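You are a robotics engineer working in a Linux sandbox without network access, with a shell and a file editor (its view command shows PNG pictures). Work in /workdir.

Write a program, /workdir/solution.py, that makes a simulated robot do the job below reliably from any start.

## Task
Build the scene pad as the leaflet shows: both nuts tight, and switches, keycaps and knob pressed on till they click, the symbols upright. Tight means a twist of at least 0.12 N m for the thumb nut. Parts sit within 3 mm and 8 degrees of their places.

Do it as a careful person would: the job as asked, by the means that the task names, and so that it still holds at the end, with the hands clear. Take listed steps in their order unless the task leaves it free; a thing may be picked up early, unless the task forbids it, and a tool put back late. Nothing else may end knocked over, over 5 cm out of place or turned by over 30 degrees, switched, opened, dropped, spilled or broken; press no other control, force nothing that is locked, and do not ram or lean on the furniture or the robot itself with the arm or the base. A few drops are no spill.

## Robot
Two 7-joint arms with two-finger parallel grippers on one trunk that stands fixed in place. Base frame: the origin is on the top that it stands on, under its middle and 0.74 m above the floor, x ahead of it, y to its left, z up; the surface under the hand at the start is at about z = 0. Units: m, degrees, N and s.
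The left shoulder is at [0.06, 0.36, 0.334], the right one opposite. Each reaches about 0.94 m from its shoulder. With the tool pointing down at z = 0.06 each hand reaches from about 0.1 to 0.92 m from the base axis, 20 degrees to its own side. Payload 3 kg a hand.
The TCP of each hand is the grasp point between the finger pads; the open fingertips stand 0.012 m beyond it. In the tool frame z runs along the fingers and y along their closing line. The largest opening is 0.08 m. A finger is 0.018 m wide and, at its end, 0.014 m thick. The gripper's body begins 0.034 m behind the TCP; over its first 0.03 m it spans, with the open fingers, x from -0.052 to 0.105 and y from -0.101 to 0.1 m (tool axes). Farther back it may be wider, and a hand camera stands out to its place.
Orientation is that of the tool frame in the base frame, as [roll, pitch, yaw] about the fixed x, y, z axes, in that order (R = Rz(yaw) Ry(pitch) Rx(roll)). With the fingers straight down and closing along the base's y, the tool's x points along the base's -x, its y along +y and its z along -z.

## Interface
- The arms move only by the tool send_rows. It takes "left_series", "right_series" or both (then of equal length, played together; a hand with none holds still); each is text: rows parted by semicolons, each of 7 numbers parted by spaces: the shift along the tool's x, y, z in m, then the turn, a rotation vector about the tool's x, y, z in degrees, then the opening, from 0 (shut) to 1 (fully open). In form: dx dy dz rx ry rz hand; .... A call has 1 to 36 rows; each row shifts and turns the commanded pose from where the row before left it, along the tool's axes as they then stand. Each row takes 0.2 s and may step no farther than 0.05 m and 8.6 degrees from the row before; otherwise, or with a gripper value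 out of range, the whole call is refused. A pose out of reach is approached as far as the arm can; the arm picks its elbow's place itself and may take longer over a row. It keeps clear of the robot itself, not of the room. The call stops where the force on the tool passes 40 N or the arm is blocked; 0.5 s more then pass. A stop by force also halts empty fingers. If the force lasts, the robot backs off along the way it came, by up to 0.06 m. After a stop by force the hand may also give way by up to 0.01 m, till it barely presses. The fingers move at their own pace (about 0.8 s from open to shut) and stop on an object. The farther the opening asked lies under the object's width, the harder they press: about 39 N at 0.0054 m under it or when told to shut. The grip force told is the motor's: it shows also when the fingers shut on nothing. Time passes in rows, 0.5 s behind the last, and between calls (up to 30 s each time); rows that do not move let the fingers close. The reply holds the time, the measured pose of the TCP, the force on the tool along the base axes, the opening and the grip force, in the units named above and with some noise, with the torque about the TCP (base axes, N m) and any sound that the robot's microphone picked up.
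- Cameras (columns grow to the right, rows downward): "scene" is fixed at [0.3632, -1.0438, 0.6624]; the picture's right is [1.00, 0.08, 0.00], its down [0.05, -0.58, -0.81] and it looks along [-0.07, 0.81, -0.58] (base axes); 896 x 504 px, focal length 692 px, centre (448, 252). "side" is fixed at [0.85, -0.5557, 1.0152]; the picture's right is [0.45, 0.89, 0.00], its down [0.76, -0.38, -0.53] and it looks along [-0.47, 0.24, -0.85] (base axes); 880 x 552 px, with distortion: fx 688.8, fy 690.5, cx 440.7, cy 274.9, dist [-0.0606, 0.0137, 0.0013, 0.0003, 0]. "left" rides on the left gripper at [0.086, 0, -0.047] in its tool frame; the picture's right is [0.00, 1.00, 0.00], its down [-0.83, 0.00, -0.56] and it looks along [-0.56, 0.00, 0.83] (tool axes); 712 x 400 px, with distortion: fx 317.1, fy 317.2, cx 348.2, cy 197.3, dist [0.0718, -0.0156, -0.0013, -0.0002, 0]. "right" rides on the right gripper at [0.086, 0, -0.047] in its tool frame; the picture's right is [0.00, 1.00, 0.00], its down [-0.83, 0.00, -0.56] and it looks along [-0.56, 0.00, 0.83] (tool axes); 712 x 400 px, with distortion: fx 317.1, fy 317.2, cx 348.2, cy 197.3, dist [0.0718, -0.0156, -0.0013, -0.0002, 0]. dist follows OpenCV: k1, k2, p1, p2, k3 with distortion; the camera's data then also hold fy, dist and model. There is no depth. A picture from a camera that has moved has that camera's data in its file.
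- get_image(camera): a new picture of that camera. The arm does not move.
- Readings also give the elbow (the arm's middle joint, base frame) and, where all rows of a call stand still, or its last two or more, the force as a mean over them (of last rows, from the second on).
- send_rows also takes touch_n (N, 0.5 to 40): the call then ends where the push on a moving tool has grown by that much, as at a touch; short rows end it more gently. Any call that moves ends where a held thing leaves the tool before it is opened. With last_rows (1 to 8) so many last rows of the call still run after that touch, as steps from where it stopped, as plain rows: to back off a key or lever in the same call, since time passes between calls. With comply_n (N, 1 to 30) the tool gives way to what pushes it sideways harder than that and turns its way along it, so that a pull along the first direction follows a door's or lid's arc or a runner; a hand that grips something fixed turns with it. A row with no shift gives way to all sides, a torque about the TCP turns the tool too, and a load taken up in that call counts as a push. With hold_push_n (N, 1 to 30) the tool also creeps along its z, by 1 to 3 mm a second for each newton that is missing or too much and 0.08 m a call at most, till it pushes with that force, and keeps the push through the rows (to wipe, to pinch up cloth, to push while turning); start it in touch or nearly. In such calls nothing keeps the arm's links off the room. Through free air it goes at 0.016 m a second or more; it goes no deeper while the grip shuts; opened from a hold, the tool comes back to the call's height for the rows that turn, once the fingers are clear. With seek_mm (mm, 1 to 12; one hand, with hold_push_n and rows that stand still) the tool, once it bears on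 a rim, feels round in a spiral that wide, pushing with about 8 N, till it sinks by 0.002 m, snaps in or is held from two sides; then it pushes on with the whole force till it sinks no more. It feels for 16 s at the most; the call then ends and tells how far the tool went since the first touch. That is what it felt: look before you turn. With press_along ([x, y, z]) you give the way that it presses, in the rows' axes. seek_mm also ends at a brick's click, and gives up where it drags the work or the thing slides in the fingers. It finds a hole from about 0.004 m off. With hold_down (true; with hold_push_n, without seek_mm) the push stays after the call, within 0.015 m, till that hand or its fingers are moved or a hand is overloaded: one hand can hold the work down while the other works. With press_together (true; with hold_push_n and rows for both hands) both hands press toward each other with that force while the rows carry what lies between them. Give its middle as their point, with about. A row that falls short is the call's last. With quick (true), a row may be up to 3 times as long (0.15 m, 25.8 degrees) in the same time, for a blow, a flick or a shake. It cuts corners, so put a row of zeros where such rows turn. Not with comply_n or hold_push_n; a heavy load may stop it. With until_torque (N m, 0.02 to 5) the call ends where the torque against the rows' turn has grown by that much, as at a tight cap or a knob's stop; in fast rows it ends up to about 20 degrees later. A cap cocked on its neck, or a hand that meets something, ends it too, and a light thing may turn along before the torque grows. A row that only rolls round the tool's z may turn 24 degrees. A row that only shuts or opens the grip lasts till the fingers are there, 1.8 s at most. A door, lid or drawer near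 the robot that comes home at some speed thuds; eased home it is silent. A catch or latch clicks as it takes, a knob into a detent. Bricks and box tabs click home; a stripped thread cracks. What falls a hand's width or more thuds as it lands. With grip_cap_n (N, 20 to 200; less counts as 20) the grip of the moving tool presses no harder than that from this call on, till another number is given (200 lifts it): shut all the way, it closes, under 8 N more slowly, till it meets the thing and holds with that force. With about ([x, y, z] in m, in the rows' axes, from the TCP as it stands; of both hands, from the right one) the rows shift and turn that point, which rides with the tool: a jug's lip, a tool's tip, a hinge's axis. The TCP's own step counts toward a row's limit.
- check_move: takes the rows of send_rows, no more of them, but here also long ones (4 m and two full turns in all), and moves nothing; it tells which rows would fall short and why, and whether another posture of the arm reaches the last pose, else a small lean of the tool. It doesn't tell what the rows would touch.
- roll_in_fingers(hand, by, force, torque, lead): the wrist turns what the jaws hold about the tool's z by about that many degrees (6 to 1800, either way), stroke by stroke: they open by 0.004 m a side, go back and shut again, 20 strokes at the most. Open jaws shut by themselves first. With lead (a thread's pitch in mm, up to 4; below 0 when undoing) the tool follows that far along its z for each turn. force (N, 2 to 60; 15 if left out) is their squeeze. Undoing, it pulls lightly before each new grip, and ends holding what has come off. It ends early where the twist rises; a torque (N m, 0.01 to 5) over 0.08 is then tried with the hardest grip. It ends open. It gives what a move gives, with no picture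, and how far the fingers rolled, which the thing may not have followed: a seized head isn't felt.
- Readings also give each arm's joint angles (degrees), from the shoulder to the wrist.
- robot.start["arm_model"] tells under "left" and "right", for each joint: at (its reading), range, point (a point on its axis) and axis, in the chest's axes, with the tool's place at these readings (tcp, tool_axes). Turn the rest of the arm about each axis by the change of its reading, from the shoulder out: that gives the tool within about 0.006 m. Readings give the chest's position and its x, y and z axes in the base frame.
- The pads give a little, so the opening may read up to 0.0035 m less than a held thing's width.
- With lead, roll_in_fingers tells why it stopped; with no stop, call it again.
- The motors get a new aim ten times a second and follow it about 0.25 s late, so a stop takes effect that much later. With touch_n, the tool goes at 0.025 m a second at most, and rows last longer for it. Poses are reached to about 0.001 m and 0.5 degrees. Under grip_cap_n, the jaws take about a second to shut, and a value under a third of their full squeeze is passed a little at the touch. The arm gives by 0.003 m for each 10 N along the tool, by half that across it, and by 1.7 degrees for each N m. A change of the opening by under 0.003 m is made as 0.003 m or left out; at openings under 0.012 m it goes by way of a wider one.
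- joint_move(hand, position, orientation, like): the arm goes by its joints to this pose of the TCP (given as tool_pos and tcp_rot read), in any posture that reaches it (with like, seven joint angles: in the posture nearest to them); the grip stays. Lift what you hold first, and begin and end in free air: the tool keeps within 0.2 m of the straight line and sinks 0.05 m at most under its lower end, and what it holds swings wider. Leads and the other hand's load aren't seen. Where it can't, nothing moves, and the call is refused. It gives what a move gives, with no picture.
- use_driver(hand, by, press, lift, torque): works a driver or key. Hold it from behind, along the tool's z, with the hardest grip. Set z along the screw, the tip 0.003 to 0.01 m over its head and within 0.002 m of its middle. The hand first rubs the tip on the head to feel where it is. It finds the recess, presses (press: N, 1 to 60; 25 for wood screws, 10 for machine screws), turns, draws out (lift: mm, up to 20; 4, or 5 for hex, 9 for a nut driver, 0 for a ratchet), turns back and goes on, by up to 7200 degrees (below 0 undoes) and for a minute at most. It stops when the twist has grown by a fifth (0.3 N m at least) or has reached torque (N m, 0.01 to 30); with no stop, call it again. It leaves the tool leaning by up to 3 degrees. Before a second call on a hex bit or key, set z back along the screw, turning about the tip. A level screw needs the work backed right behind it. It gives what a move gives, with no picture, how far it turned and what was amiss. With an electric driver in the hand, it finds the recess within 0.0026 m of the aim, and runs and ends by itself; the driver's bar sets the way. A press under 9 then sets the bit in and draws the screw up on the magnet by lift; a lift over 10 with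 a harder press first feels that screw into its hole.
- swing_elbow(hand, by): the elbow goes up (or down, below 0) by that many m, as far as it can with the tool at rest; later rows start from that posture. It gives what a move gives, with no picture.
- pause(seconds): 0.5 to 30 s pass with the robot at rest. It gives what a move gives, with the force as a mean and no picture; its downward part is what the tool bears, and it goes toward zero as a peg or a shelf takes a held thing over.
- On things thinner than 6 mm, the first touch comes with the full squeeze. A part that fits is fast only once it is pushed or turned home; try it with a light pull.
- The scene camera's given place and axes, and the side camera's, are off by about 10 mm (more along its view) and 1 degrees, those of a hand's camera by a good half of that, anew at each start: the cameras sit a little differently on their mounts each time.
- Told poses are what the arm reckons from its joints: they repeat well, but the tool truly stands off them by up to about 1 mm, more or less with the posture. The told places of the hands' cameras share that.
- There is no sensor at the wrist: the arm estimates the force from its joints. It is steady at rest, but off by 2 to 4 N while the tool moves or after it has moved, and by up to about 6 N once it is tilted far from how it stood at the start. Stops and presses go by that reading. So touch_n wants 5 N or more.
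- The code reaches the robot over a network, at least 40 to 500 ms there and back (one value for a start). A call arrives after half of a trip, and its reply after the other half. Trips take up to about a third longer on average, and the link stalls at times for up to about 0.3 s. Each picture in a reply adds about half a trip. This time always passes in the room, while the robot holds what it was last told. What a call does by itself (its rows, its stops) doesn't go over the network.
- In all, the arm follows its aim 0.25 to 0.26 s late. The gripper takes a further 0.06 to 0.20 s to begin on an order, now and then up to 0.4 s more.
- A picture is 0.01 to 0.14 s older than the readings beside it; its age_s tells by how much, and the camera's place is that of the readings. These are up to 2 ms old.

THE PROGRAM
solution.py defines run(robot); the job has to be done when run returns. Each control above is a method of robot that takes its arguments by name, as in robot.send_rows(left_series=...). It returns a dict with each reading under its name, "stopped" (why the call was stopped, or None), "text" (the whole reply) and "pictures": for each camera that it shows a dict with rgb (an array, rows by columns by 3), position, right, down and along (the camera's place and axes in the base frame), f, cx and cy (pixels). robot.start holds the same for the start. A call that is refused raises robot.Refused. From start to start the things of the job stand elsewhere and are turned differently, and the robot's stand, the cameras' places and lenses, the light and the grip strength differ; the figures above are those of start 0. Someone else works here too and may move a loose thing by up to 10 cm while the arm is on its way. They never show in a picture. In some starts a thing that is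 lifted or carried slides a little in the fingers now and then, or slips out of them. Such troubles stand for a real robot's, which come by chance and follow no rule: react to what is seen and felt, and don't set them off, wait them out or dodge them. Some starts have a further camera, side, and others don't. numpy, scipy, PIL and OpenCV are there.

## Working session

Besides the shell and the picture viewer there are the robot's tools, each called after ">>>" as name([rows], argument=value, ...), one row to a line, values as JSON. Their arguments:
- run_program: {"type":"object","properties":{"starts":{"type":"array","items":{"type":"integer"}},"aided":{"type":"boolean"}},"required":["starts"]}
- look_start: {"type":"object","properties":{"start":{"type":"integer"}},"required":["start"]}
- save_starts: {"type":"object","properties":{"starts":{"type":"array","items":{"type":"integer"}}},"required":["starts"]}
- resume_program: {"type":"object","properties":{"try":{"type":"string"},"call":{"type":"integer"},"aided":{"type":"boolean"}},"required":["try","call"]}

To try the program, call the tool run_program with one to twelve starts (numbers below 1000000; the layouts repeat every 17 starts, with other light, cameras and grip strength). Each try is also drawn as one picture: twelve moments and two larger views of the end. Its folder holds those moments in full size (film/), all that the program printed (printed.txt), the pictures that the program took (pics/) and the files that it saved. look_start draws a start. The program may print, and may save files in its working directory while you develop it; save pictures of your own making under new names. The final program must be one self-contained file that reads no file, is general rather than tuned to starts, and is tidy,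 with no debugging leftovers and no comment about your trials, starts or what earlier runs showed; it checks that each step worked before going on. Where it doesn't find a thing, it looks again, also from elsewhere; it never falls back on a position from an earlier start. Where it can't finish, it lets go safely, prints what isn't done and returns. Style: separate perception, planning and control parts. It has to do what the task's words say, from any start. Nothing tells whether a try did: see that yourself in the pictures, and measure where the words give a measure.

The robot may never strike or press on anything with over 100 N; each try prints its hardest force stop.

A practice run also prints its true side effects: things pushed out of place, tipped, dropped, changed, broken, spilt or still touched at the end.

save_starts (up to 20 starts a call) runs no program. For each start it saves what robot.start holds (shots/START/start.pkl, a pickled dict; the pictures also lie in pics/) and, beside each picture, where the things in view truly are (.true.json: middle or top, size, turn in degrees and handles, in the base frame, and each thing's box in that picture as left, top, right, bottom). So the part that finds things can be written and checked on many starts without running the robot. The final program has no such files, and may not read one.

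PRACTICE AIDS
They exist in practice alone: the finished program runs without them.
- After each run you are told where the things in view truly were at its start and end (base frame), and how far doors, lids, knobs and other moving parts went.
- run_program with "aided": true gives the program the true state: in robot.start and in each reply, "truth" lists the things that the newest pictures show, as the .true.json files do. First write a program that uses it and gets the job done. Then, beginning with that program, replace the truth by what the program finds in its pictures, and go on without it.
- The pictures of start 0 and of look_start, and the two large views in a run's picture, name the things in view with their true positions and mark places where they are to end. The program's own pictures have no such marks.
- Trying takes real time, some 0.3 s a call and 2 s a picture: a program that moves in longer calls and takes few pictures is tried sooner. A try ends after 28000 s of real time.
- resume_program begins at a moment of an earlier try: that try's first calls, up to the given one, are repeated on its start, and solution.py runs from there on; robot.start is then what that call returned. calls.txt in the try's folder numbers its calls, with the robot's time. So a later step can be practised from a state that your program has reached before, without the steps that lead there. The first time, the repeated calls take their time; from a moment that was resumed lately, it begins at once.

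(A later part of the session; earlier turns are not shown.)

View /workdir/tmp/a.png

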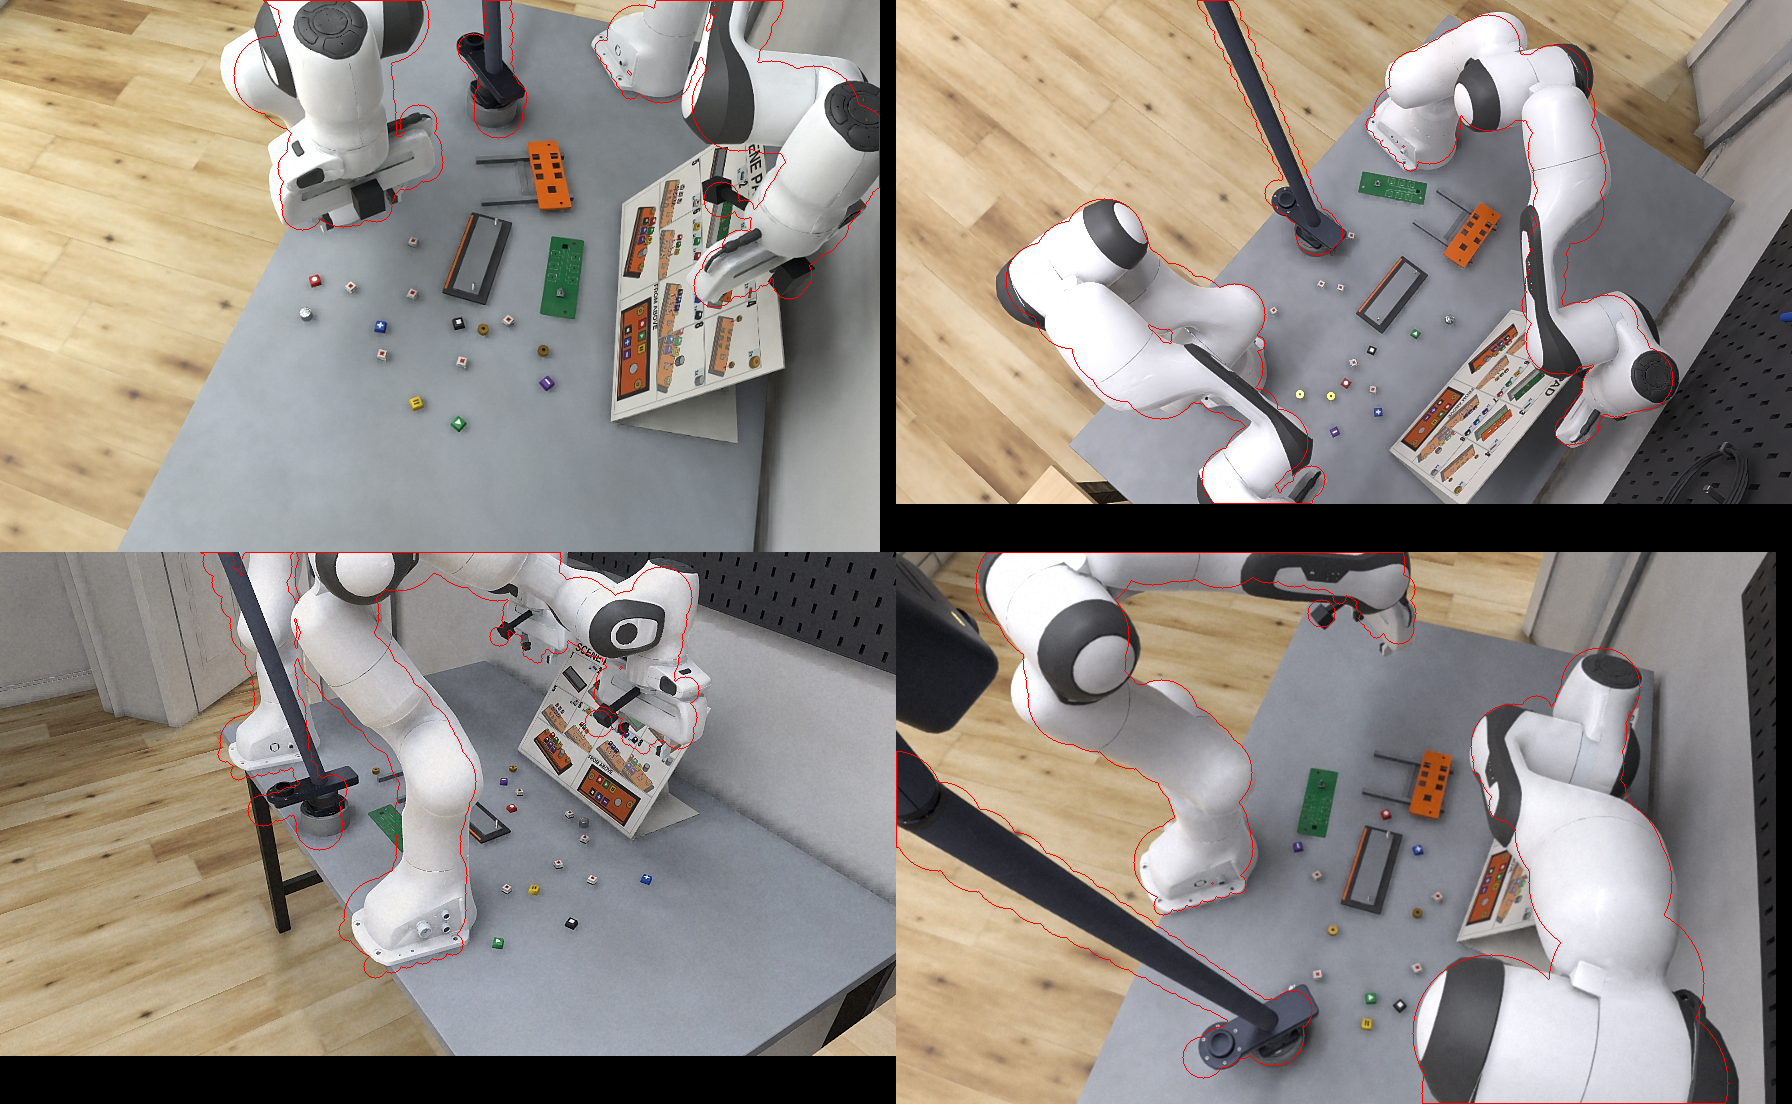

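```bash
cd /workdir; ls; ls src dev runs; cat src/a_head.py
```

```text
dev
pics
runs
shots
solution.py
src
start0
tmp
dev:
base0.py
base4.pkl
cal1.py
cal2.py
cal3.py
cal4.pkl
cal4.py
cal9.pkl
core0.py
geo.py
kin0.py
mont.py
t_kin.py

runs:
002_start9
003_start4
004_start4
005_start9
006_start9

src:
a_head.py
d_kin.py
"""Builds the scene pad with two arms, guided by the hand cameras.

The file has five parts: the product and rigid motions, perception, planning, control, and the job.
Lengths are in m and angles in degrees; poses are 4x4 matrices in the base frame unless named otherwise.
"""
import itertools
from collections import namedtuple
from dataclasses import dataclass, field
from functools import cached_property, partial

import cv2
import numpy as np
from numpy.linalg import inv, norm
from scipy.ndimage import gaussian_filter1d
from scipy.spatial.distance import cdist
from scipy.spatial.transform import Rotation

MM = 1e-3
SIDES = ("left", "right")

# ======================================================================================================
# The product. Pad frame: origin on the table under the base's middle, x to the right and y to the back
# as the leaflet's view from above shows it (the orange stripe is at the front).
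# ======================================================================================================

DECK_Z = 14 * MM
BOARD_THICK = 1.6 * MM
PLATE_THICK = 5 * MM
PLATE_Z = DECK_Z + BOARD_THICK + PLATE_THICK
SHEET = (160 * MM, 58 * MM)                                 # length and width of both board and plate
STUDS = [(-70 * MM, 12 * MM), (70 * MM, 12 * MM)]
STUD_TOP = 34 * MM
SHAFT = (38 * MM, 0.0)
SHAFT_TOP = 37 * MM
KEYS = {
    "record": (-42 * MM, 17.5 * MM), "play": (-18 * MM, 17.5 * MM), "pause": (6 * MM, 17.5 * MM),
    "stop": (-42 * MM, -17.5 * MM), "plus": (-18 * MM, -17.5 * MM), "minus": (6 * MM, -17.5 * MM),
}
SWITCH_Z = PLATE_Z - 5 * MM                                 # underside of a switch that is home
LEAFLET_WIDTH, LEAFLET_HEIGHT, LEAFLET_LEAN, LEAFLET_DEPTH = 0.42, 0.265, 0.134, 0.193


# ======================================================================================================
# Rigid motions
# ======================================================================================================

def frame(position=(0.0, 0.0, 0.0), rotation=np.eye(3)):
    pose = np.eye(4)
    pose[:3, :3], pose[:3, 3] = rotation, position
    return pose


def shift(x=0.0, y=0.0, z=0.0):
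    return frame((x, y, z))


def turn(axis, degrees):
    """Rotation about "x", "y" or "z"; an array of angles gives an array of poses."""
    angle = np.radians(degrees)
    i, j = {"x": (1, 2), "y": (2, 0), "z": (0, 1)}[axis]
    pose = np.tile(np.eye(4), np.shape(angle) + (1, 1))
    pose[..., i, i] = pose[..., j, j] = np.cos(angle)
    pose[..., j, i], pose[..., i, j] = np.sin(angle), -np.sin(angle)
    return pose


def level(x, y, z=0.0, yaw=0.0):
    return shift(x, y, z) @ turn("z", yaw)


def twist(step):
    """The pose of a shift and a rotation vector, as six numbers."""
    return frame(step[:3], cv2.Rodrigues(np.radians(np.asarray(step[3:6], float)))[0])


def untwist(pose):
    return np.r_[pose[:3, 3], Rotation.from_matrix(pose[:3, :3]).as_rotvec(degrees=True)]


def blend(a, b, share):
    return a @ twist(share * untwist(inv(a) @ b))


def apply(pose, points):
    return np.asarray(points) @ pose[:3, :3].T + pose[:3, 3]


def place_of(pose):
    return pose[:3, 3]


def yaw_of(pose):
    return np.degrees(np.arctan2(pose[1, 0], pose[0, 0]))


def tilt_of(pose):
    return np.degrees(np.arccos(min(1.0, abs(pose[2, 2]))))


def apart(a, b):
    """Level distance between two poses."""
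    return norm(a[:2, 3] - b[:2, 3])


def raised(pose, height):
    return shift(z=height) @ pose


def wrap(degrees, period=360):
    return (degrees + period / 2) % period - period / 2


def unit(vectors):
    return vectors / (norm(vectors, axis=-1, keepdims=True) + 1e-12)


DOWN = turn("y", 180)                                       # fingers down, the camera looking along +x
FINGERTIP = 12.4 * MM                                       # how far the fingers reach beyond the TCP
FULL_OPENING = 0.08
```

```bash
cd /workdir; cat src/d_kin.py; cat dev/core0.py
```

```text
# ======================================================================================================
# Planning: the arms' kinematics and the room around them
# ======================================================================================================

def beads(start, end, radius, count):
    return [(*point, radius) for point in np.linspace(start, end, count)]


SHOULDER = np.array([0.06, -0.36, 0.334])                   # of the right arm; the left is its mirror image
UPPER_ARM, FOREARM = np.array([0.0825, 0, 0.316]), np.array([-0.0825, 0, 0.384])
WRIST_OFFSET, WRIST_TO_TCP = 0.088, 0.207
MIRROR = np.diag([1.0, -1, 1, 1])

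# Balls (x, y, z, radius) that fill each link, in the frame of the joint that moves it.
LINK_BALLS = [np.array(balls) for balls in (
    beads((0, 0, -0.19), (0, 0, -0.13), 0.056, 3) + beads((0, -0.02, -0.09), (0, -0.07, 0), 0.057, 3),
    beads((0, 0, 0), (0, 0.07, 0), 0.057, 3) + beads((0, 0.03, 0.07), (0, 0, 0.18), 0.057, 3),
    beads((0, 0, 0.22), (0.0825, 0.055, 0.316), 0.056, 4),
    beads((0, 0, 0), (0, -0.055, 0), 0.055, 2) + beads((-0.04, -0.03, 0.05), (-0.0825, 0, 0.11), 0.056, 2),
    beads((0, 0, -0.24), (0, 0.015, -0.19), 0.055, 2) + beads((0, 0.055, -0.15), (0, 0.09, -0.06), 0.032, 4)
    + [(0, 0.08, 0, 0.05), (0, 0.045, 0, 0.05)],
    [(0, 0, 0, 0.048), (-0.044, 0, -0.005, 0.045)] + beads((-0.088, 0, -0.035), (-0.088, 0, 0.03), 0.046, 3),
)]
HAND_BALLS = np.array(
    beads((0, -0.08, -0.055), (0, 0.08, -0.055), 0.025, 7) + beads((0, -0.075, -0.08), (0, 0.075, -0.08), 0.028, 6)
    + beads((0, -0.075, -0.125), (0, 0.075, -0.125), 0.022, 2) + beads((0, 0, -0.115), (0, 0, -0.15), 0.045, 2)
    + beads((-0.036, 0, -0.055), (-0.036, 0, -0.07), 0.02, 2) + [(0.06, 0, -0.08, 0.012), (0.092, 0, -0.062, 0.022)]
    + beads((0, -0.025, -0.022), (0, 0.025, -0.022), 0.014, 3) + beads((0, -0.018, 0), (0, 0.018, 0), 0.012, 3))
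FOOT_BALLS = np.array(
    beads((0, 0, 0.02), (0, 0, 0.1), 0.066, 3) + beads((-0.05, 0, 0.05), (-0.09, 0, 0.045), 0.07, 2)
    + beads((0, -0.075, 0), (-0.135, -0.05, 0), 0.02, 6) + beads((0, 0.075, 0), (-0.135, 0.05, 0), 0.02, 6)
) + [*SHOULDER[:2], 0, 0]
MAST_BALLS = np.array(
    beads((0, 0, 0.005), (0, 0, 0.04), 0.052, 2) + beads((0.04, 0, 0.085), (-0.11, 0, 0.085), 0.032, 6)
    + beads((-0.005, 0, 0.11), (-0.17, 0, 0.85), 0.027, 22))


class Chain:
    """Forward and closed-form inverse kinematics of one arm, for many postures at once."""

    def __init__(self, side, ranges):
        self.mirror = MIRROR if side == "left" else np.eye(4)
        self.low, self.high = np.array(ranges, float).T
        self.foot = FOOT_BALLS * np.diag(self.mirror)
        self.radii = np.concatenate([balls[:, 3] for balls in LINK_BALLS + [HAND_BALLS]])
        self.link = np.concatenate([[k] * len(balls) for k, balls in enumerate(LINK_BALLS + [HAND_BALLS])])

    def _links(self, q):
        steps = (frame(SHOULDER) @ turn("z", q[..., 0]), turn("y", q[..., 1]), turn("z", q[..., 2]),
                 frame(UPPER_ARM) @ turn("y", q[..., 3]), frame(FOREARM) @ turn("z", q[..., 4]),
                 turn("y", q[..., 5]), shift(-WRIST_OFFSET, 0, WRIST_TO_TCP) @ turn("z", q[..., 6]))
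        return list(itertools.accumulate(steps, np.matmul))

    def tool(self, q):
        return self.mirror @ self._links(np.asarray(q, float))[-1] @ self.mirror

    def balls(self, q):
        """Middles of the links' balls: postures x balls x 3."""
        links = self._links(np.atleast_2d(q))
        middles = [balls[:, :3] @ link[:, :3, :3].transpose(0, 2, 1) + link[:, None, :3, 3]
                   for link, balls in zip(links, LINK_BALLS + [HAND_BALLS])]
        return np.concatenate(middles, 1) * np.diag(self.mirror)[:3]

    def slack(self, q):
        """Degrees to the nearest end of any joint's range."""
        return np.minimum(q - self.low, self.high - q).min(-1)

    def postures(self, pose, step=4.0):
        """All postures that reach the pose, sampled along the last joint."""
        q7 = np.tile(np.arange(self.low[6], self.high[6], step), 4)
        wrist_way, shoulder_way = np.repeat([[1, 1, -1, -1], [1, -1, 1, -1]], len(q7) // 4, axis=1)
        wrist = self.mirror @ pose @ self.mirror @ turn("z", -q7) @ shift(WRIST_OFFSET, 0, -WRIST_TO_TCP)
        back = np.einsum("nji,nj->ni", wrist[:, :3, :3], SHOULDER - wrist[:, :3, 3])
        upper, fore = norm(UPPER_ARM), norm(FOREARM)
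        with np.errstate(invalid="ignore"):
            bend = np.arccos(((back ** 2).sum(1) - upper ** 2 - fore ** 2) / (2 * upper * fore))
            q4 = np.degrees(bend + np.arccos(UPPER_ARM @ FOREARM / (upper * fore)))
            wanted = -FOREARM - turn("y", -q4)[:, :3, :3] @ UPPER_ARM
            swing = np.arccos(wanted[:, 2] / np.hypot(back[:, 0], back[:, 2]))
        q6 = np.degrees(wrist_way * swing - np.arctan2(back[:, 0], back[:, 2]))
        seen = np.einsum("nij,nj->ni", turn("y", q6)[:, :3, :3], back)
        q5 = np.degrees(np.arctan2(0, wanted[:, 0]) - np.arctan2(seen[:, 1], seen[:, 0]))
        r = wrist @ turn("y", -q6) @ turn("z", -q5) @ turn("y", -q4)
        q1 = np.degrees(np.arctan2(shoulder_way * r[:, 1, 2], shoulder_way * r[:, 0, 2]))
        q2 = np.degrees(shoulder_way * np.arccos(np.clip(r[:, 2, 2], -1, 1)))
        q3 = np.degrees(np.arctan2(shoulder_way * r[:, 2, 1], -shoulder_way * r[:, 2, 0]))
        q = np.c_[wrap(q1), q2, wrap(q3), q4, wrap(q5), wrap(q6 - 90) + 90, q7]
        return q[self.slack(q) > 0]

    def follow(self, q, pose):
        """The posture that small joint steps reach from q when the tool is led to the pose."""
        q = np.array(q, float)
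        for _ in range(25):
            tools = self.tool(q + np.r_[np.zeros((1, 7)), 0.01 * np.eye(7)])
            misses = inv(tools) @ pose
            misses = np.c_[misses[:, :3, 3] / 0.004, Rotation.from_matrix(misses[:, :3, :3]).as_rotvec(degrees=True)]
            if norm(misses[0]) < 0.02:
                return q
            slope = (misses[0] - misses[1:]).T / 0.01
            step = slope.T @ np.linalg.solve(slope @ slope.T + 1e-3 * np.eye(6), misses[0])
            q += step * min(1.0, 8 / np.abs(step).max())
        return None
import numpy as np, cv2, pickle
from collections import namedtuple
from scipy.spatial.transform import Rotation
from scipy.ndimage import gaussian_filter1d
MM = 1e-3
inv = np.linalg.inv
def frame(position=(0, 0, 0), rotation=np.eye(3)):
    T = np.eye(4); T[:3, :3], T[:3, 3] = rotation, position
    return T
def shift(x=0., y=0., z=0.): return frame((x, y, z))
def turn(axis, deg):
    v = np.zeros(3); v['xyz'.index(axis)] = np.radians(deg)
    return frame(rotation=cv2.Rodrigues(v)[0])
def flat(x, y, z, yaw): return shift(x, y, z) @ turn('z', yaw)
def twist(v): return frame(v[:3], cv2.Rodrigues(np.radians(np.asarray(v[3:6], float)))[0])
def untwist(T): return np.r_[T[:3, 3], Rotation.from_matrix(T[:3, :3]).as_rotvec(degrees=True)]
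def apply(T, P): return np.asarray(P) @ T[:3, :3].T + T[:3, 3]
def yaw_of(T): return np.degrees(np.arctan2(T[1, 0], T[0, 0]))
def unit(v): return v / (np.linalg.norm(v, axis=-1, keepdims=True) + 1e-12)

class View:
    def __init__(self, pic, fix=np.eye(4)):
        self.rgb = pic['rgb'].astype(np.float32)
        self.pic = pic
        axes = np.column_stack([pic['right'], pic['down'], pic['along']])
        self.told = frame(pic['position'], Rotation.from_matrix(axes).as_matrix())
        self.fix = fix
        self.K = np.array([[pic['f'], 0, pic['cx']], [0, pic.get('fy', pic['f']), pic['cy']], [0, 0, 1.]])
        self.dist = np.array(pic.get('dist', np.zeros(5)), float)
        self.hidden = np.zeros(self.rgb.shape[:2], np.uint8)
    @property
    def cam(self): return self.told @ self.fix
    def pixels(self, Pc):
        z = np.maximum(Pc[..., 2], 1e-3)
        x, y = Pc[..., 0] / z, Pc[..., 1] / z
        k1, k2, p1, p2, k3 = self.dist
        r2 = np.minimum(x * x + y * y, 2.5)
        g = 1 + r2 * (k1 + r2 * (k2 + r2 * k3))
        u = x * g + 2 * p1 * x * y + p2 * (r2 + 2 * x * x)
        v = y * g + p1 * (r2 + 2 * y * y) + 2 * p2 * x * y
        return np.stack([self.K[0, 0] * u + self.K[0, 2], self.K[1, 1] * v + self.K[1, 2]], -1)
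    def project(self, P): return self.pixels(apply(inv(self.cam), P))
    def on_plane(self, uv, z):
        n = cv2.undistortPoints(np.asarray(uv, np.float64).reshape(-1, 1, 2), self.K, self.dist)[:, 0]
        d = np.c_[n, np.ones(len(n))] @ self.cam[:3, :3].T
        return self.cam[:3, 3] + d * ((z - self.cam[2, 3]) / d[:, 2:])
    def sample(self, uv, img=None):
        uv = uv.astype(np.float32)
        return cv2.remap(self.rgb if img is None else img, uv[..., 0], uv[..., 1], cv2.INTER_LINEAR, borderMode=cv2.BORDER_REPLICATE)
    def shows(self, uv, margin=4):
        h, w = self.hidden.shape
        ok = (uv[..., 0] > margin) & (uv[..., 0] < w - 1 - margin) & (uv[..., 1] > margin) & (uv[..., 1] < h - 1 - margin)
        u, v = np.clip(uv[..., 0], 0, w - 1).astype(int), np.clip(uv[..., 1], 0, h - 1).astype(int)
        return ok & (self.hidden[v, u] == 0)

Edges = namedtuple('Edges', 'at along inner hue')
def join(*es): return Edges(*(np.concatenate(c) for c in zip(*es)))
def segments(A, B, inner, hue, spacing, inset=0.4 * MM):
    L = np.linalg.norm(B - A, axis=1)
    n = np.maximum(1, np.round(L / spacing)).astype(int)
    k = np.repeat(np.arange(len(A)), n)
    t = (np.arange(n.sum()) - np.repeat(np.cumsum(n) - n, n) + 0.5) / n[k]
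    inner = np.broadcast_to(inner, A.shape)
    return Edges(A[k] + t[:, None] * (B - A)[k], unit(B - A)[k], inner[k], np.tile(np.array(hue, float), (len(k), 1)))
def rectangle(w, h, x=0., y=0., z=0.):
    return np.array([[-w, -h, 0], [w, -h, 0], [w, h, 0], [-w, h, 0]]) / 2 + [x, y, z]
def circle(d, x=0., y=0., z=0., n=20):
    a = (np.arange(n) + 0.5) * 2 * np.pi / n
    return np.c_[np.cos(a), np.sin(a), 0 * a] * d / 2 / np.cos(np.pi / n) + [x, y, z]
def outline(poly, hue, spacing, eye=None, inset=0.):
    """Sides of a polygon whose inside lies to the left. With an eye: only the sides that hide their wall."""
    A, B = poly, np.roll(poly, -1, 0)
    t = unit(B - A); left = np.cross([0, 0, 1.], t)
    keep = np.ones(len(A), bool) if eye is None else ((eye - A) * left).sum(1) > 0
    return segments((A + inset * t)[keep], (B - inset * t)[keep], ((A + B) / 2 + MM * left)[keep], hue, spacing)
def silhouette(low, top, hue, spacing, eye, foot=True):
    low2, top2 = np.roll(low, -1, 0), np.roll(top, -1, 0)
    seen = (np.cross(low2 - low, top - low) * (eye - low)).sum(1) > 0
    side = seen != np.roll(seen, 1)
    A = np.concatenate([low[seen & foot], top[~seen], low[side]]); B = np.concatenate([low2[seen & foot], top2[~seen], top[side]])
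    return segments(A, B, (low.mean(0) + top.mean(0)) / 2, hue, spacing)

def edge_pixels(view, T, e):
    uv = view.pixels(apply(T, e.at))
    t = view.pixels(apply(T, e.at + 0.1 * MM * e.along)) - uv
    n = unit(t[:, ::-1] * [1, -1])
    n *= np.sign(((uv - view.pixels(apply(T, e.inner))) * n).sum(1))[:, None]
    return uv, n
def trace(view, T, e, reach):
    uv, n = edge_pixels(view, T, e)
    ok = view.shows(uv) & (apply(T, e.at)[:, 2] > 0.02)
    if not ok.any(): return e.at[ok], uv[ok], n[ok], np.zeros(0)
    uv, n = uv[ok], n[ok]
    s = np.arange(-reach - 2, reach + 2.01, 0.25)
    prof = np.einsum('nsc,nc->ns', view.sample(uv[:, None] + s[:, None] * n[:, None]), e.hue[ok])
    g = -4 * gaussian_filter1d(prof, 2.5, axis=1, order=1)[:, 7:-7]
    a, b, c = g[:, :-2], g[:, 1:-1], g[:, 2:]
    k = np.argmax(np.where((b >= a) & (b > c), b, 0), 1); i = np.arange(len(k))
    a, b, c = a[i, k], b[i, k], c[i, k]
    peak = (b >= a) & (b > c)
    off = s[8:-8][k] + peak * 0.125 * (a - c) / np.minimum(a - 2 * b + c, -1e-6)
    return e.at[ok], uv + off[:, None] * n, n, b * peak
LIGHT = np.ones(3) / 3; DARK = -LIGHT; ORANGE = (1, 0, -1); GREEN = (-1, 1, 0)
def gn(model, views, to_cam, sigma, reaches, x=None, faint=3):
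    """model(x, eye)->Edges (count may not depend on x)"""
    sigma = np.asarray(sigma, float)
    x = np.zeros(len(sigma)) if x is None else x.copy()
    for reach in reaches:
        obs = []
        for v in views:
            T = to_cam(v, x); eye = inv(T)[:3, 3]; e = model(x, eye)
            at, uv, n, g = trace(v, T, e, reach)
            idx = np.nonzero(v.shows(edge_pixels(v, T, e)[0]) & (apply(T, e.at)[:, 2] > 0.02))[0]
            ok = g > faint
            obs.append((v, eye, idx[ok], uv[ok], n[ok], len(e.at)))
        def res(x):
            o = []
            for v, eye, idx, uv, n, N in obs:
                at = model(x, eye).at
                o.append(((v.pixels(apply(to_cam(v, x), at[idx])) - uv) * n).sum(1) if len(at) == N else np.full(len(idx), np.nan))
            return np.concatenate(o)
        r = res(x)
        J = np.nan_to_num(np.stack([(res(x + 1e-4 * s * d) - r) / 1e-4 for s, d in zip(sigma, np.eye(len(x)))], 1))
        d = np.zeros(len(x))
        for _ in range(8):
            w = 1 / (1 + ((r + J @ d) / (0.15 * reach + 0.05)) ** 2) / 0.5 ** 2
            d = -np.linalg.solve(J.T @ (J * w[:, None]) + np.eye(len(x)), J.T @ (w * r) + x / sigma)
        x = x + d * sigma; r = r + J @ d
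    return x, np.median(np.abs(r)), len(r)
def overlay(v, T, e, scale=4, pad=15):
    uv = v.pixels(apply(T, e.at))
    h, w = v.rgb.shape[:2]
    a = np.clip(uv.min(0) - pad, 0, [w - 2, h - 2]).astype(int); b = np.clip(uv.max(0) + pad, 2, [w, h]).astype(int)
    im = cv2.resize(v.rgb[a[1]:b[1], a[0]:b[0]], None, fx=scale, fy=scale, interpolation=cv2.INTER_CUBIC).clip(0, 255).astype(np.uint8)
    for p in (uv - a + 0.5) * scale - 0.5: cv2.circle(im, tuple(np.round(p).astype(int)), 1, (0, 255, 255), -1)
    return im
def sheet(ims, name, cols=4):
    h = max(i.shape[0] for i in ims); w = max(i.shape[1] for i in ims)
    W = np.zeros((h * ((len(ims) + cols - 1) // cols), w * cols, 3), np.uint8)
    for j, i in enumerate(ims): W[j // cols * h:j // cols * h + i.shape[0], j % cols * w:j % cols * w + i.shape[1]] = i
    cv2.imwrite(name, W[..., ::-1])
```

```bash
cd /workdir; cat dev/base0.py; cat dev/cal3.py; cat dev/cal4.py; cat dev/mont.py; cat solution.py
```

```text
import numpy as np, cv2, time, json, pickle
from scipy.spatial.transform import Rotation as Rot

CAM_P = np.array([0.086, 0, -0.047])
CAM_R = np.array([[0, 1, 0], [-0.8274, 0, -0.5617], [-0.5617, 0, 0.8274]]).T   # columns right, down, along in tool axes

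def rz(a):
    return Rot.from_euler('z', a, degrees=True).as_matrix()
DOWN = np.diag([-1., 1, -1])
def pose(r, h):
    return np.array(r[h + '_tool_pos']), Rot.from_euler('xyz', r[h + '_tcp_rot'], degrees=True).as_matrix()
def tool_for_cam(target, along, dist, right):
    along = np.array(along, float); along /= np.linalg.norm(along)
    right = np.array(right, float); right -= along * (right @ along); right /= np.linalg.norm(right)
    Rc = np.column_stack([right, np.cross(along, right), along])
    R = Rot.from_matrix(Rc @ CAM_R.T).as_matrix()
    return np.array(target) - dist * along - R @ CAM_P, R

class Arm:
    def __init__(s, robot, h):
        s.robot, s.h, s.r, s.g = robot, h, robot.start, 1.0
    def rows(s, p0, R0, p, R, g, step=0.04, turn=8):
        rv = Rot.from_matrix(R0.T @ R).as_rotvec(degrees=True)
        n = int(max(1, np.ceil(np.linalg.norm(p - p0) / step), np.ceil(np.linalg.norm(rv) / turn)))
        out = []
        for i in range(n):
            Ri = R0 @ Rot.from_rotvec(rv * i / n, degrees=True).as_matrix()
            out.append([*(Ri.T @ (p - p0) / n), *(rv / n), g])
        return out
    def send(s, rows, **kw):
        for i in range(0, len(rows), 36):
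            txt = '; '.join(' '.join('%.6f' % v for v in r) for r in rows[i:i + 36])
            s.r = s.robot.send_rows(**{s.h + '_series': txt}, **kw)
            if s.r['stopped']:
                print('stopped', s.r['stopped']); break
        return s.r
    def go(s, p, R, g=None, step=0.04, **kw):
        if g is not None: s.g = g
        p0, R0 = pose(s.r, s.h)
        s.send(s.rows(p0, R0, np.array(p, float), R, s.g, step), **kw)
        p1, R1 = pose(s.r, s.h)
        print('go', s.h, np.round(p, 4), 'err mm', np.round((p1 - p) * 1e3, 1), 'deg', np.round(Rot.from_matrix(R.T @ R1).as_rotvec(degrees=True), 2), s.r[s.h + '_joint angles'], 't', s.r['time_s'])
        return s.r
    def look(s, name=None):
        r = s.robot.get_image(camera=s.h)
        return r
from core0 import *
log=pickle.load(open('../runs/006_start9/log.pkl','rb'))
log4=pickle.load(open('../runs/004_start4/log.pkl','rb'))
G=np.array([175.5,75.8,7.3,155.8,43.8,14,160.3,4.3,-34.4,8.5])*MM
def base(g,eye):
    return join(outline(rectangle(g[0],g[1],z=g[2]),DARK,4.1*MM,eye,4*MM),outline(rectangle(g[3],g[4],z=g[5]),LIGHT,4.1*MM,eye,MM),outline(rectangle(g[6],g[7],y=g[8],z=g[9]),ORANGE,4.1*MM))
fix={}
for h,idx in (('right',range(6)),('left',range(23,29))):
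    vs=[View(log[i]['pic']) for i in idx]
    B=flat(0.225,0,0,-90)
    x,m,n=gn(lambda x,eye:base(G,eye),vs,lambda v,x:inv(v.told@twist(x[:6]))@B@twist(x[6:12]),[6e-3]*3+[.6]*3+[3e-3,3e-3,1e-3,.05,.05,1],[25,20,15,10,8,5,3,2,2])
    print(h,np.round(x[:3]*1e3,2),np.round(x[3:6],2),np.round(x[6:9]*1e3,2),np.round(x[9:],2),m,n)
    x,m,n=gn(lambda x,eye:base(G+x[12:],eye),vs,lambda v,x:inv(v.told@twist(x[:6]))@B@twist(x[6:12]),[6e-3]*3+[.6]*3+[3e-3,3e-3,1e-3,.05,.05,1]+[1e-3]*5+[1e-6]+[1e-3]*4,[2,2],np.r_[x,np.zeros(10)])
    print(h,np.round(x[:3]*1e3,2),np.round(x[3:6],2),np.round(x[6:9]*1e3,2),np.round(x[9:12],2),np.round((G+x[12:])*1e3,2),m,n)
    fix[h]=twist(x[:6])
pickle.dump(fix,open('cal9.pkl','wb'))
from geo import grid
def rect(v,T,x0,x1,y0,y1,res,step):
    X,Y=np.meshgrid(np.arange(x0,x1,res),np.arange(y1,y0,-res))
    return grid(v.sample(v.project(apply(T,np.stack([X,Y,0*X],-1)))).astype(np.uint8),x0,y1,res,step)
def tool(l,h): return frame(l['r'][h+'_tool_pos'],Rotation.from_euler('xyz',l['r'][h+'_tcp_rot'],degrees=True).as_matrix())
YZ=frame(rotation=np.array([[0,0,1.],[1,0,0],[0,1,0]]))
XZ=frame(rotation=np.array([[1,0,0.],[0,0,-1],[0,1,0]]))
ims=[rect(View(log[9]['pic'],fix['right']),tool(log[9],'left')@shift(x=0.009)@YZ,-0.05,0.05,-0.045,0.02,0.000125,0.005),
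rect(View(log[10]['pic'],fix['right']),tool(log[10],'left')@shift(x=0.009)@YZ,-0.05,0.05,-0.045,0.02,0.000125,0.005),
rect(View(log[11]['pic'],fix['right']),tool(log[11],'left')@XZ,-0.1,0.14,-0.2,0.02,0.00033,0.02),
rect(View(log[7]['pic'],fix['right']),tool(log[7],'left')@YZ,-0.13,0.13,-0.2,0.02,0.00033,0.02)]
sheet(ims,'../tmp/a.png',2)
v=View(log[14]['pic'],fix['right']);v2=View(log[13]['pic'],fix['right']);v3=View(log[15]['pic'],fix['right'])
sheet([rect(v,np.eye(4),-0.15,0.2,-0.45,0.45,0.001,0.05),rect(v2,np.eye(4),-0.15,0.2,-0.45,0.45,0.001,0.05),rect(v2,XZ,-0.25,0.15,-0.02,0.3,0.001,0.05),rect(v3,YZ,-0.2,0.2,-0.02,0.4,0.001,0.05)],'../tmp/b.png',4)
from core0 import *
log=pickle.load(open('../runs/006_start9/log.pkl','rb'))
fix=pickle.load(open('cal9.pkl','rb'))
V=[View(l['pic'],fix[l['hand']]) for l in log]
ims=[]
def run(name,model,G,sig,idx,T,reaches=[4,3,2,1.5,1.5]):
    vs=[V[i] for i in idx]; G=np.array(G)*MM
    tc=lambda v,x:inv(v.cam)@T@flat(x[0],x[1],x[2],x[3])
    x,m,n=gn(lambda x,eye:model(G,eye),vs,tc,[1e-3,1e-3,1e-3,2],[4,3,2])
    x,m,n=gn(lambda x,eye:model(G+x[4:],eye),vs,tc,[1e-3,1e-3,1e-3,2]+[s*MM+1e-7 for s in sig],reaches[2:],np.r_[x,G*0])
    print(name,np.round(x[:3]*1e3,2),round(x[3],1),np.round((G+x[4:])*1e3,2),round(m,3),n)
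    for v in vs[:4]:
        ims.append(overlay(v,tc(v,x),model(G+x[4:],inv(tc(v,x))[:3,3]),4,8))
YEL=(0.5,0.5,-1); RED=(1,-0.5,-0.5); BLUE=(-1,0,1)
def nut(g,eye): return join(silhouette(circle(g[0],z=g[3]),circle(g[0],z=g[1]),YEL,3*MM,eye),outline(circle(g[2],z=g[1],n=12),DARK,3*MM))
run('nut',nut,[17.6,11,5.5,2.5],[1,0,1,1],range(29,33),flat(0.256,-0.164,0,0))
def cap(hue,sym):
    def f(g,eye): return join(silhouette(rectangle(g[0],g[0]),rectangle(g[1],g[1],z=g[2]),hue,1.3*MM,eye),*sym(g))
    return f
run('pause',cap(YEL,lambda g:[outline(rectangle(g[3],g[4],x=s*g[5],z=g[6]),DARK,1.3*MM,inset=.5*MM) for s in (1,-1)]),[18,15,9.6,2.7,8.5,2.4,10],[1,1,1,1,1,1,0],range(33,37),flat(0.268,-0.24,0,-145))
def sw(g,eye):
    top=rectangle(g[0],g[0],z=g[1]); fl=rectangle(g[2],g[2],z=g[3])
    return join(outline(top,LIGHT,1.3*MM,inset=MM),outline(rectangle(g[4],g[4],z=g[5])[::-1],-np.array(RED),1.3*MM,eye,inset=MM*.6),outline(fl[::-1],DARK,1.3*MM,eye,inset=MM*1.5),outline(rectangle(g[6],g[6])[::-1],LIGHT,1.3*MM,eye,inset=MM*1.5))
run('switch',sw,[13.5,11,15.6,4.8,7,11.1,13.8],[1,1,1,1,1,1,1],range(37,41),flat(0.371,-0.14,0,27))
run('stop',cap(DARK,lambda g:[outline(rectangle(g[3],g[3],z=g[4]),LIGHT,1.3*MM,inset=.5*MM)]),[18,15,9.6,8,10],[1,1,1,1,0],[19,20],flat(0.143,-0.001,0,0))
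run('record',cap(RED,lambda g:[outline(circle(g[3],z=g[4],n=16),(0,.5,.5),3*MM)]),[18,15,9.6,9,10],[1,1,1,1,0],[21,22],flat(0.114,-0.041,0,-157))
sheet(ims,'../tmp/a.png',6)
from geo import grid
def rect(v,T,x0,x1,y0,y1,res,step):
    X,Y=np.meshgrid(np.arange(x0,x1,res),np.arange(y1,y0,-res))
    return grid(v.sample(v.project(apply(T,np.stack([X,Y,0*X],-1)))).astype(np.uint8),x0,y1,res,step)
log4=pickle.load(open('../runs/004_start4/log.pkl','rb')); D,_=pickle.load(open('cal4.pkl','rb'))
W=[View(l['pic'],D) for l in log4]
def best(vs,p):
    c=[(np.linalg.norm(v.cam[:3,3]-p)/ (v.cam[2,3]/np.linalg.norm(v.cam[:3,3]-p)),i) for i,v in enumerate(vs) if v.shows(v.project(np.array([p])),30)[0] and apply(inv(v.cam),p)[2]>0 and v.project(np.array([p]))[0,1]<290]
    return vs[min(c)[1]] if c else vs[0]
o=[]
for vs,p,yaw in [(V,(0.399,-0.204),-105),(V,(0.087,-0.082),142),(V,(0.251,-0.401),71),(V,(0.268,-0.24),-145),(W,(0.377,-0.475),-75),(W,(0.157,-0.202),-101),(W,(0.293,-0.53),35),(W,(0.395,-0.167),-96)]:
    o.append(rect(best(vs,np.array([*p,0.01])),flat(*p,0.01,yaw),-0.014,0.014,-0.014,0.014,0.00007,0.002))
sheet(o,'../tmp/b.png',4)
import sys, glob
from PIL import Image, ImageDraw
def mont(files, out, cols=2, scale=1.0, crop=None):
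    ims=[Image.open(f).convert('RGB') for f in files]
    if crop: ims=[i.crop(crop) for i in ims]
    ims=[i.resize((int(i.width*scale),int(i.height*scale)),Image.LANCZOS) for i in ims]
    w=max(i.width for i in ims); h=max(i.height for i in ims)
    W=Image.new('RGB',(w*cols,h*((len(ims)+cols-1)//cols)))
    for j,(im,f) in enumerate(zip(ims,files)):
        ImageDraw.Draw(im).text((3,3),f.split('/')[-1],fill=(255,255,0))
        W.paste(im,((j%cols)*w,(j//cols)*h))
    W.save(out)
import numpy as np, cv2, time, json, pickle
from scipy.spatial.transform import Rotation as Rot

CAM_P = np.array([0.086, 0, -0.047])
CAM_R = np.array([[0, 1, 0], [-0.8274, 0, -0.5617], [-0.5617, 0, 0.8274]]).T   # columns right, down, along in tool axes

def rz(a):
    return Rot.from_euler('z', a, degrees=True).as_matrix()
DOWN = np.diag([-1., 1, -1])
def pose(r, h):
    return np.array(r[h + '_tool_pos']), Rot.from_euler('xyz', r[h + '_tcp_rot'], degrees=True).as_matrix()
def tool_for_cam(target, along, dist, right):
    along = np.array(along, float); along /= np.linalg.norm(along)
    right = np.array(right, float); right -= along * (right @ along); right /= np.linalg.norm(right)
    Rc = np.column_stack([right, np.cross(along, right), along])
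    R = Rot.from_matrix(Rc @ CAM_R.T).as_matrix()
    return np.array(target) - dist * along - R @ CAM_P, R

class Arm:
    def __init__(s, robot, h):
        s.robot, s.h, s.r, s.g = robot, h, robot.start, 1.0
    def rows(s, p0, R0, p, R, g, step=0.04, turn=8):
        rv = Rot.from_matrix(R0.T @ R).as_rotvec(degrees=True)
        n = int(max(1, np.ceil(np.linalg.norm(p - p0) / step), np.ceil(np.linalg.norm(rv) / turn)))
        out = []
        for i in range(n):
            Ri = R0 @ Rot.from_rotvec(rv * i / n, degrees=True).as_matrix()
            out.append([*(Ri.T @ (p - p0) / n), *(rv / n), g])
        return out
    def send(s, rows, **kw):
        for i in range(0, len(rows), 36):
            txt = '; '.join(' '.join('%.6f' % v for v in r) for r in rows[i:i + 36])
            s.r = s.robot.send_rows(**{s.h + '_series': txt}, **kw)
            if s.r['stopped']:
                print('stopped', s.r['stopped']); break
        return s.r
    def go(s, p, R, g=None, step=0.04, **kw):
        if g is not None: s.g = g
        p0, R0 = pose(s.r, s.h)
        s.send(s.rows(p0, R0, np.array(p, float), R, s.g, step), **kw)
        p1, R1 = pose(s.r, s.h)
        print('go', s.h, np.round(p, 4), 'err mm', np.round((p1 - p) * 1e3, 1), 'deg', np.round(Rot.from_matrix(R.T @ R1).as_rotvec(degrees=True), 2), s.r[s.h + '_joint angles'], 't', s.r['time_s'])
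        return s.r
    def look(s, name=None):
        r = s.robot.get_image(camera=s.h)
        return r

def run(robot):
    L, A = Arm(robot, 'left'), Arm(robot, 'right')
    log = []
    def shot(X, tag):
        r = robot.get_image(camera=X.h)
        log.append(dict(tag=tag, hand=X.h, pic=r['pictures'][X.h], r={k: v for k, v in X.r.items() if k not in ('pictures', 'text')}))
    def view(X, tag, c, yaw, el, d):
        a = rz(yaw) @ np.array([np.sin(np.radians(el)), 0, -np.cos(np.radians(el))])
        p, R = tool_for_cam(c, a, d, rz(yaw)[:, 1])
        X.go(p, R); shot(X, tag)
    def sync(r): L.r = A.r = r
    sync(L.go([0.38, 0.3, 0.33], DOWN))
    sync(A.go([0.33, -0.1, 0.3], DOWN))
    for yaw, el, d in [(0, 34, 0.17), (50, 34, 0.17), (100, 34, 0.17), (150, 34, 0.17), (90, 10, 0.16), (90, 55, 0.2)]:
        view(A, 'plate', [0.363, 0.225, 0.015], yaw, el, d) if 0 else view(A, 'base', [0.225, 0, 0.01], yaw, el, d)
    # small parts, low views
    for c in ([0.256, -0.164, 0.006], [0.371, -0.14, 0.008], [0.399, -0.204, 0.005]):
        pass
    sync(A.r)
    # the left gripper seen by the right camera
    sync(A.go([0.36, -0.12, 0.25], rz(90) @ DOWN))
    sync(L.go([0.36, 0.17, 0.2], DOWN, g=0.3))
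    view(A, 'grip', [0.36, 0.17, 0.24], 90, 80, 0.30)
    sync(A.r)
    sync(L.go([0.36, 0.17, 0.2], rz(90) @ DOWN, g=0.3)); shot(A, 'grip')
    sync(L.go([0.36, 0.12, 0.21], rz(90) @ DOWN, g=0.3)); shot(A, 'grip')
    sync(L.go([0.36, 0.07, 0.23], rz(90) @ DOWN, g=0.3)); shot(A, 'grip')
    sync(L.go([0.36, 0.07, 0.23], rz(90) @ DOWN, g=0.0)); shot(A, 'grip')
    sync(L.go([0.36, 0.12, 0.23], rz(90) @ DOWN, g=0.3))
    sync(L.go([0.36, 0.12, 0.23], rz(0) @ DOWN, g=0.3)); shot(A, 'grip')
    sync(L.go([0.36, 0.17, 0.2], rz(-90) @ DOWN, g=1.0)); shot(A, 'grip')
    sync(L.go([0.38, 0.4, 0.3], DOWN))
    sync(A.go([0.33, -0.1, 0.25], rz(90) @ DOWN))
    for c, yaw, el, d in [([0.0, 0, 0.05], 130, 50, 0.35), ([0.0, 0, 0.05], 170, 60, 0.35), ([0.0, 0, 0.15], 170, 75, 0.4), ([0.06, 0.36, 0.1], 120, 70, 0.45)]:
        view(A, 'pole', c, yaw, el, d)
    for c in ([0.154, -0.074, 0.008], [0.143, -0.001, 0.005], [0.114, -0.041, 0.005]):
        for yaw, el, d in [(150, 34, 0.135), (170, 55, 0.15)]:
            view(A, 'small', c, yaw, el, d)
    sync(A.go([0.33, -0.1, 0.2], rz(90) @ DOWN))
    sync(A.go([0.38, -0.45, 0.3], DOWN))
    sync(L.go([0.3, 0.05, 0.2], DOWN))
    for yaw, el, d in [(0, 34, 0.17), (-50, 34, 0.17), (-100, 34, 0.17), (-150, 34, 0.17), (-90, 10, 0.16), (-90, 55, 0.2)]:
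        view(L, 'base', [0.225, 0, 0.01], yaw, el, d)
    for c in ([0.256, -0.164, 0.006], [0.268, -0.24, 0.005], [0.371, -0.14, 0.008]):
        for yaw, el, d in [(-90, 34, 0.125), (-90, 8, 0.115), (-60, 60, 0.13), (-120, 60, 0.13)]:
            view(L, 'small', c, yaw, el, d)
    pickle.dump(log, open('log.pkl', 'wb'))
```

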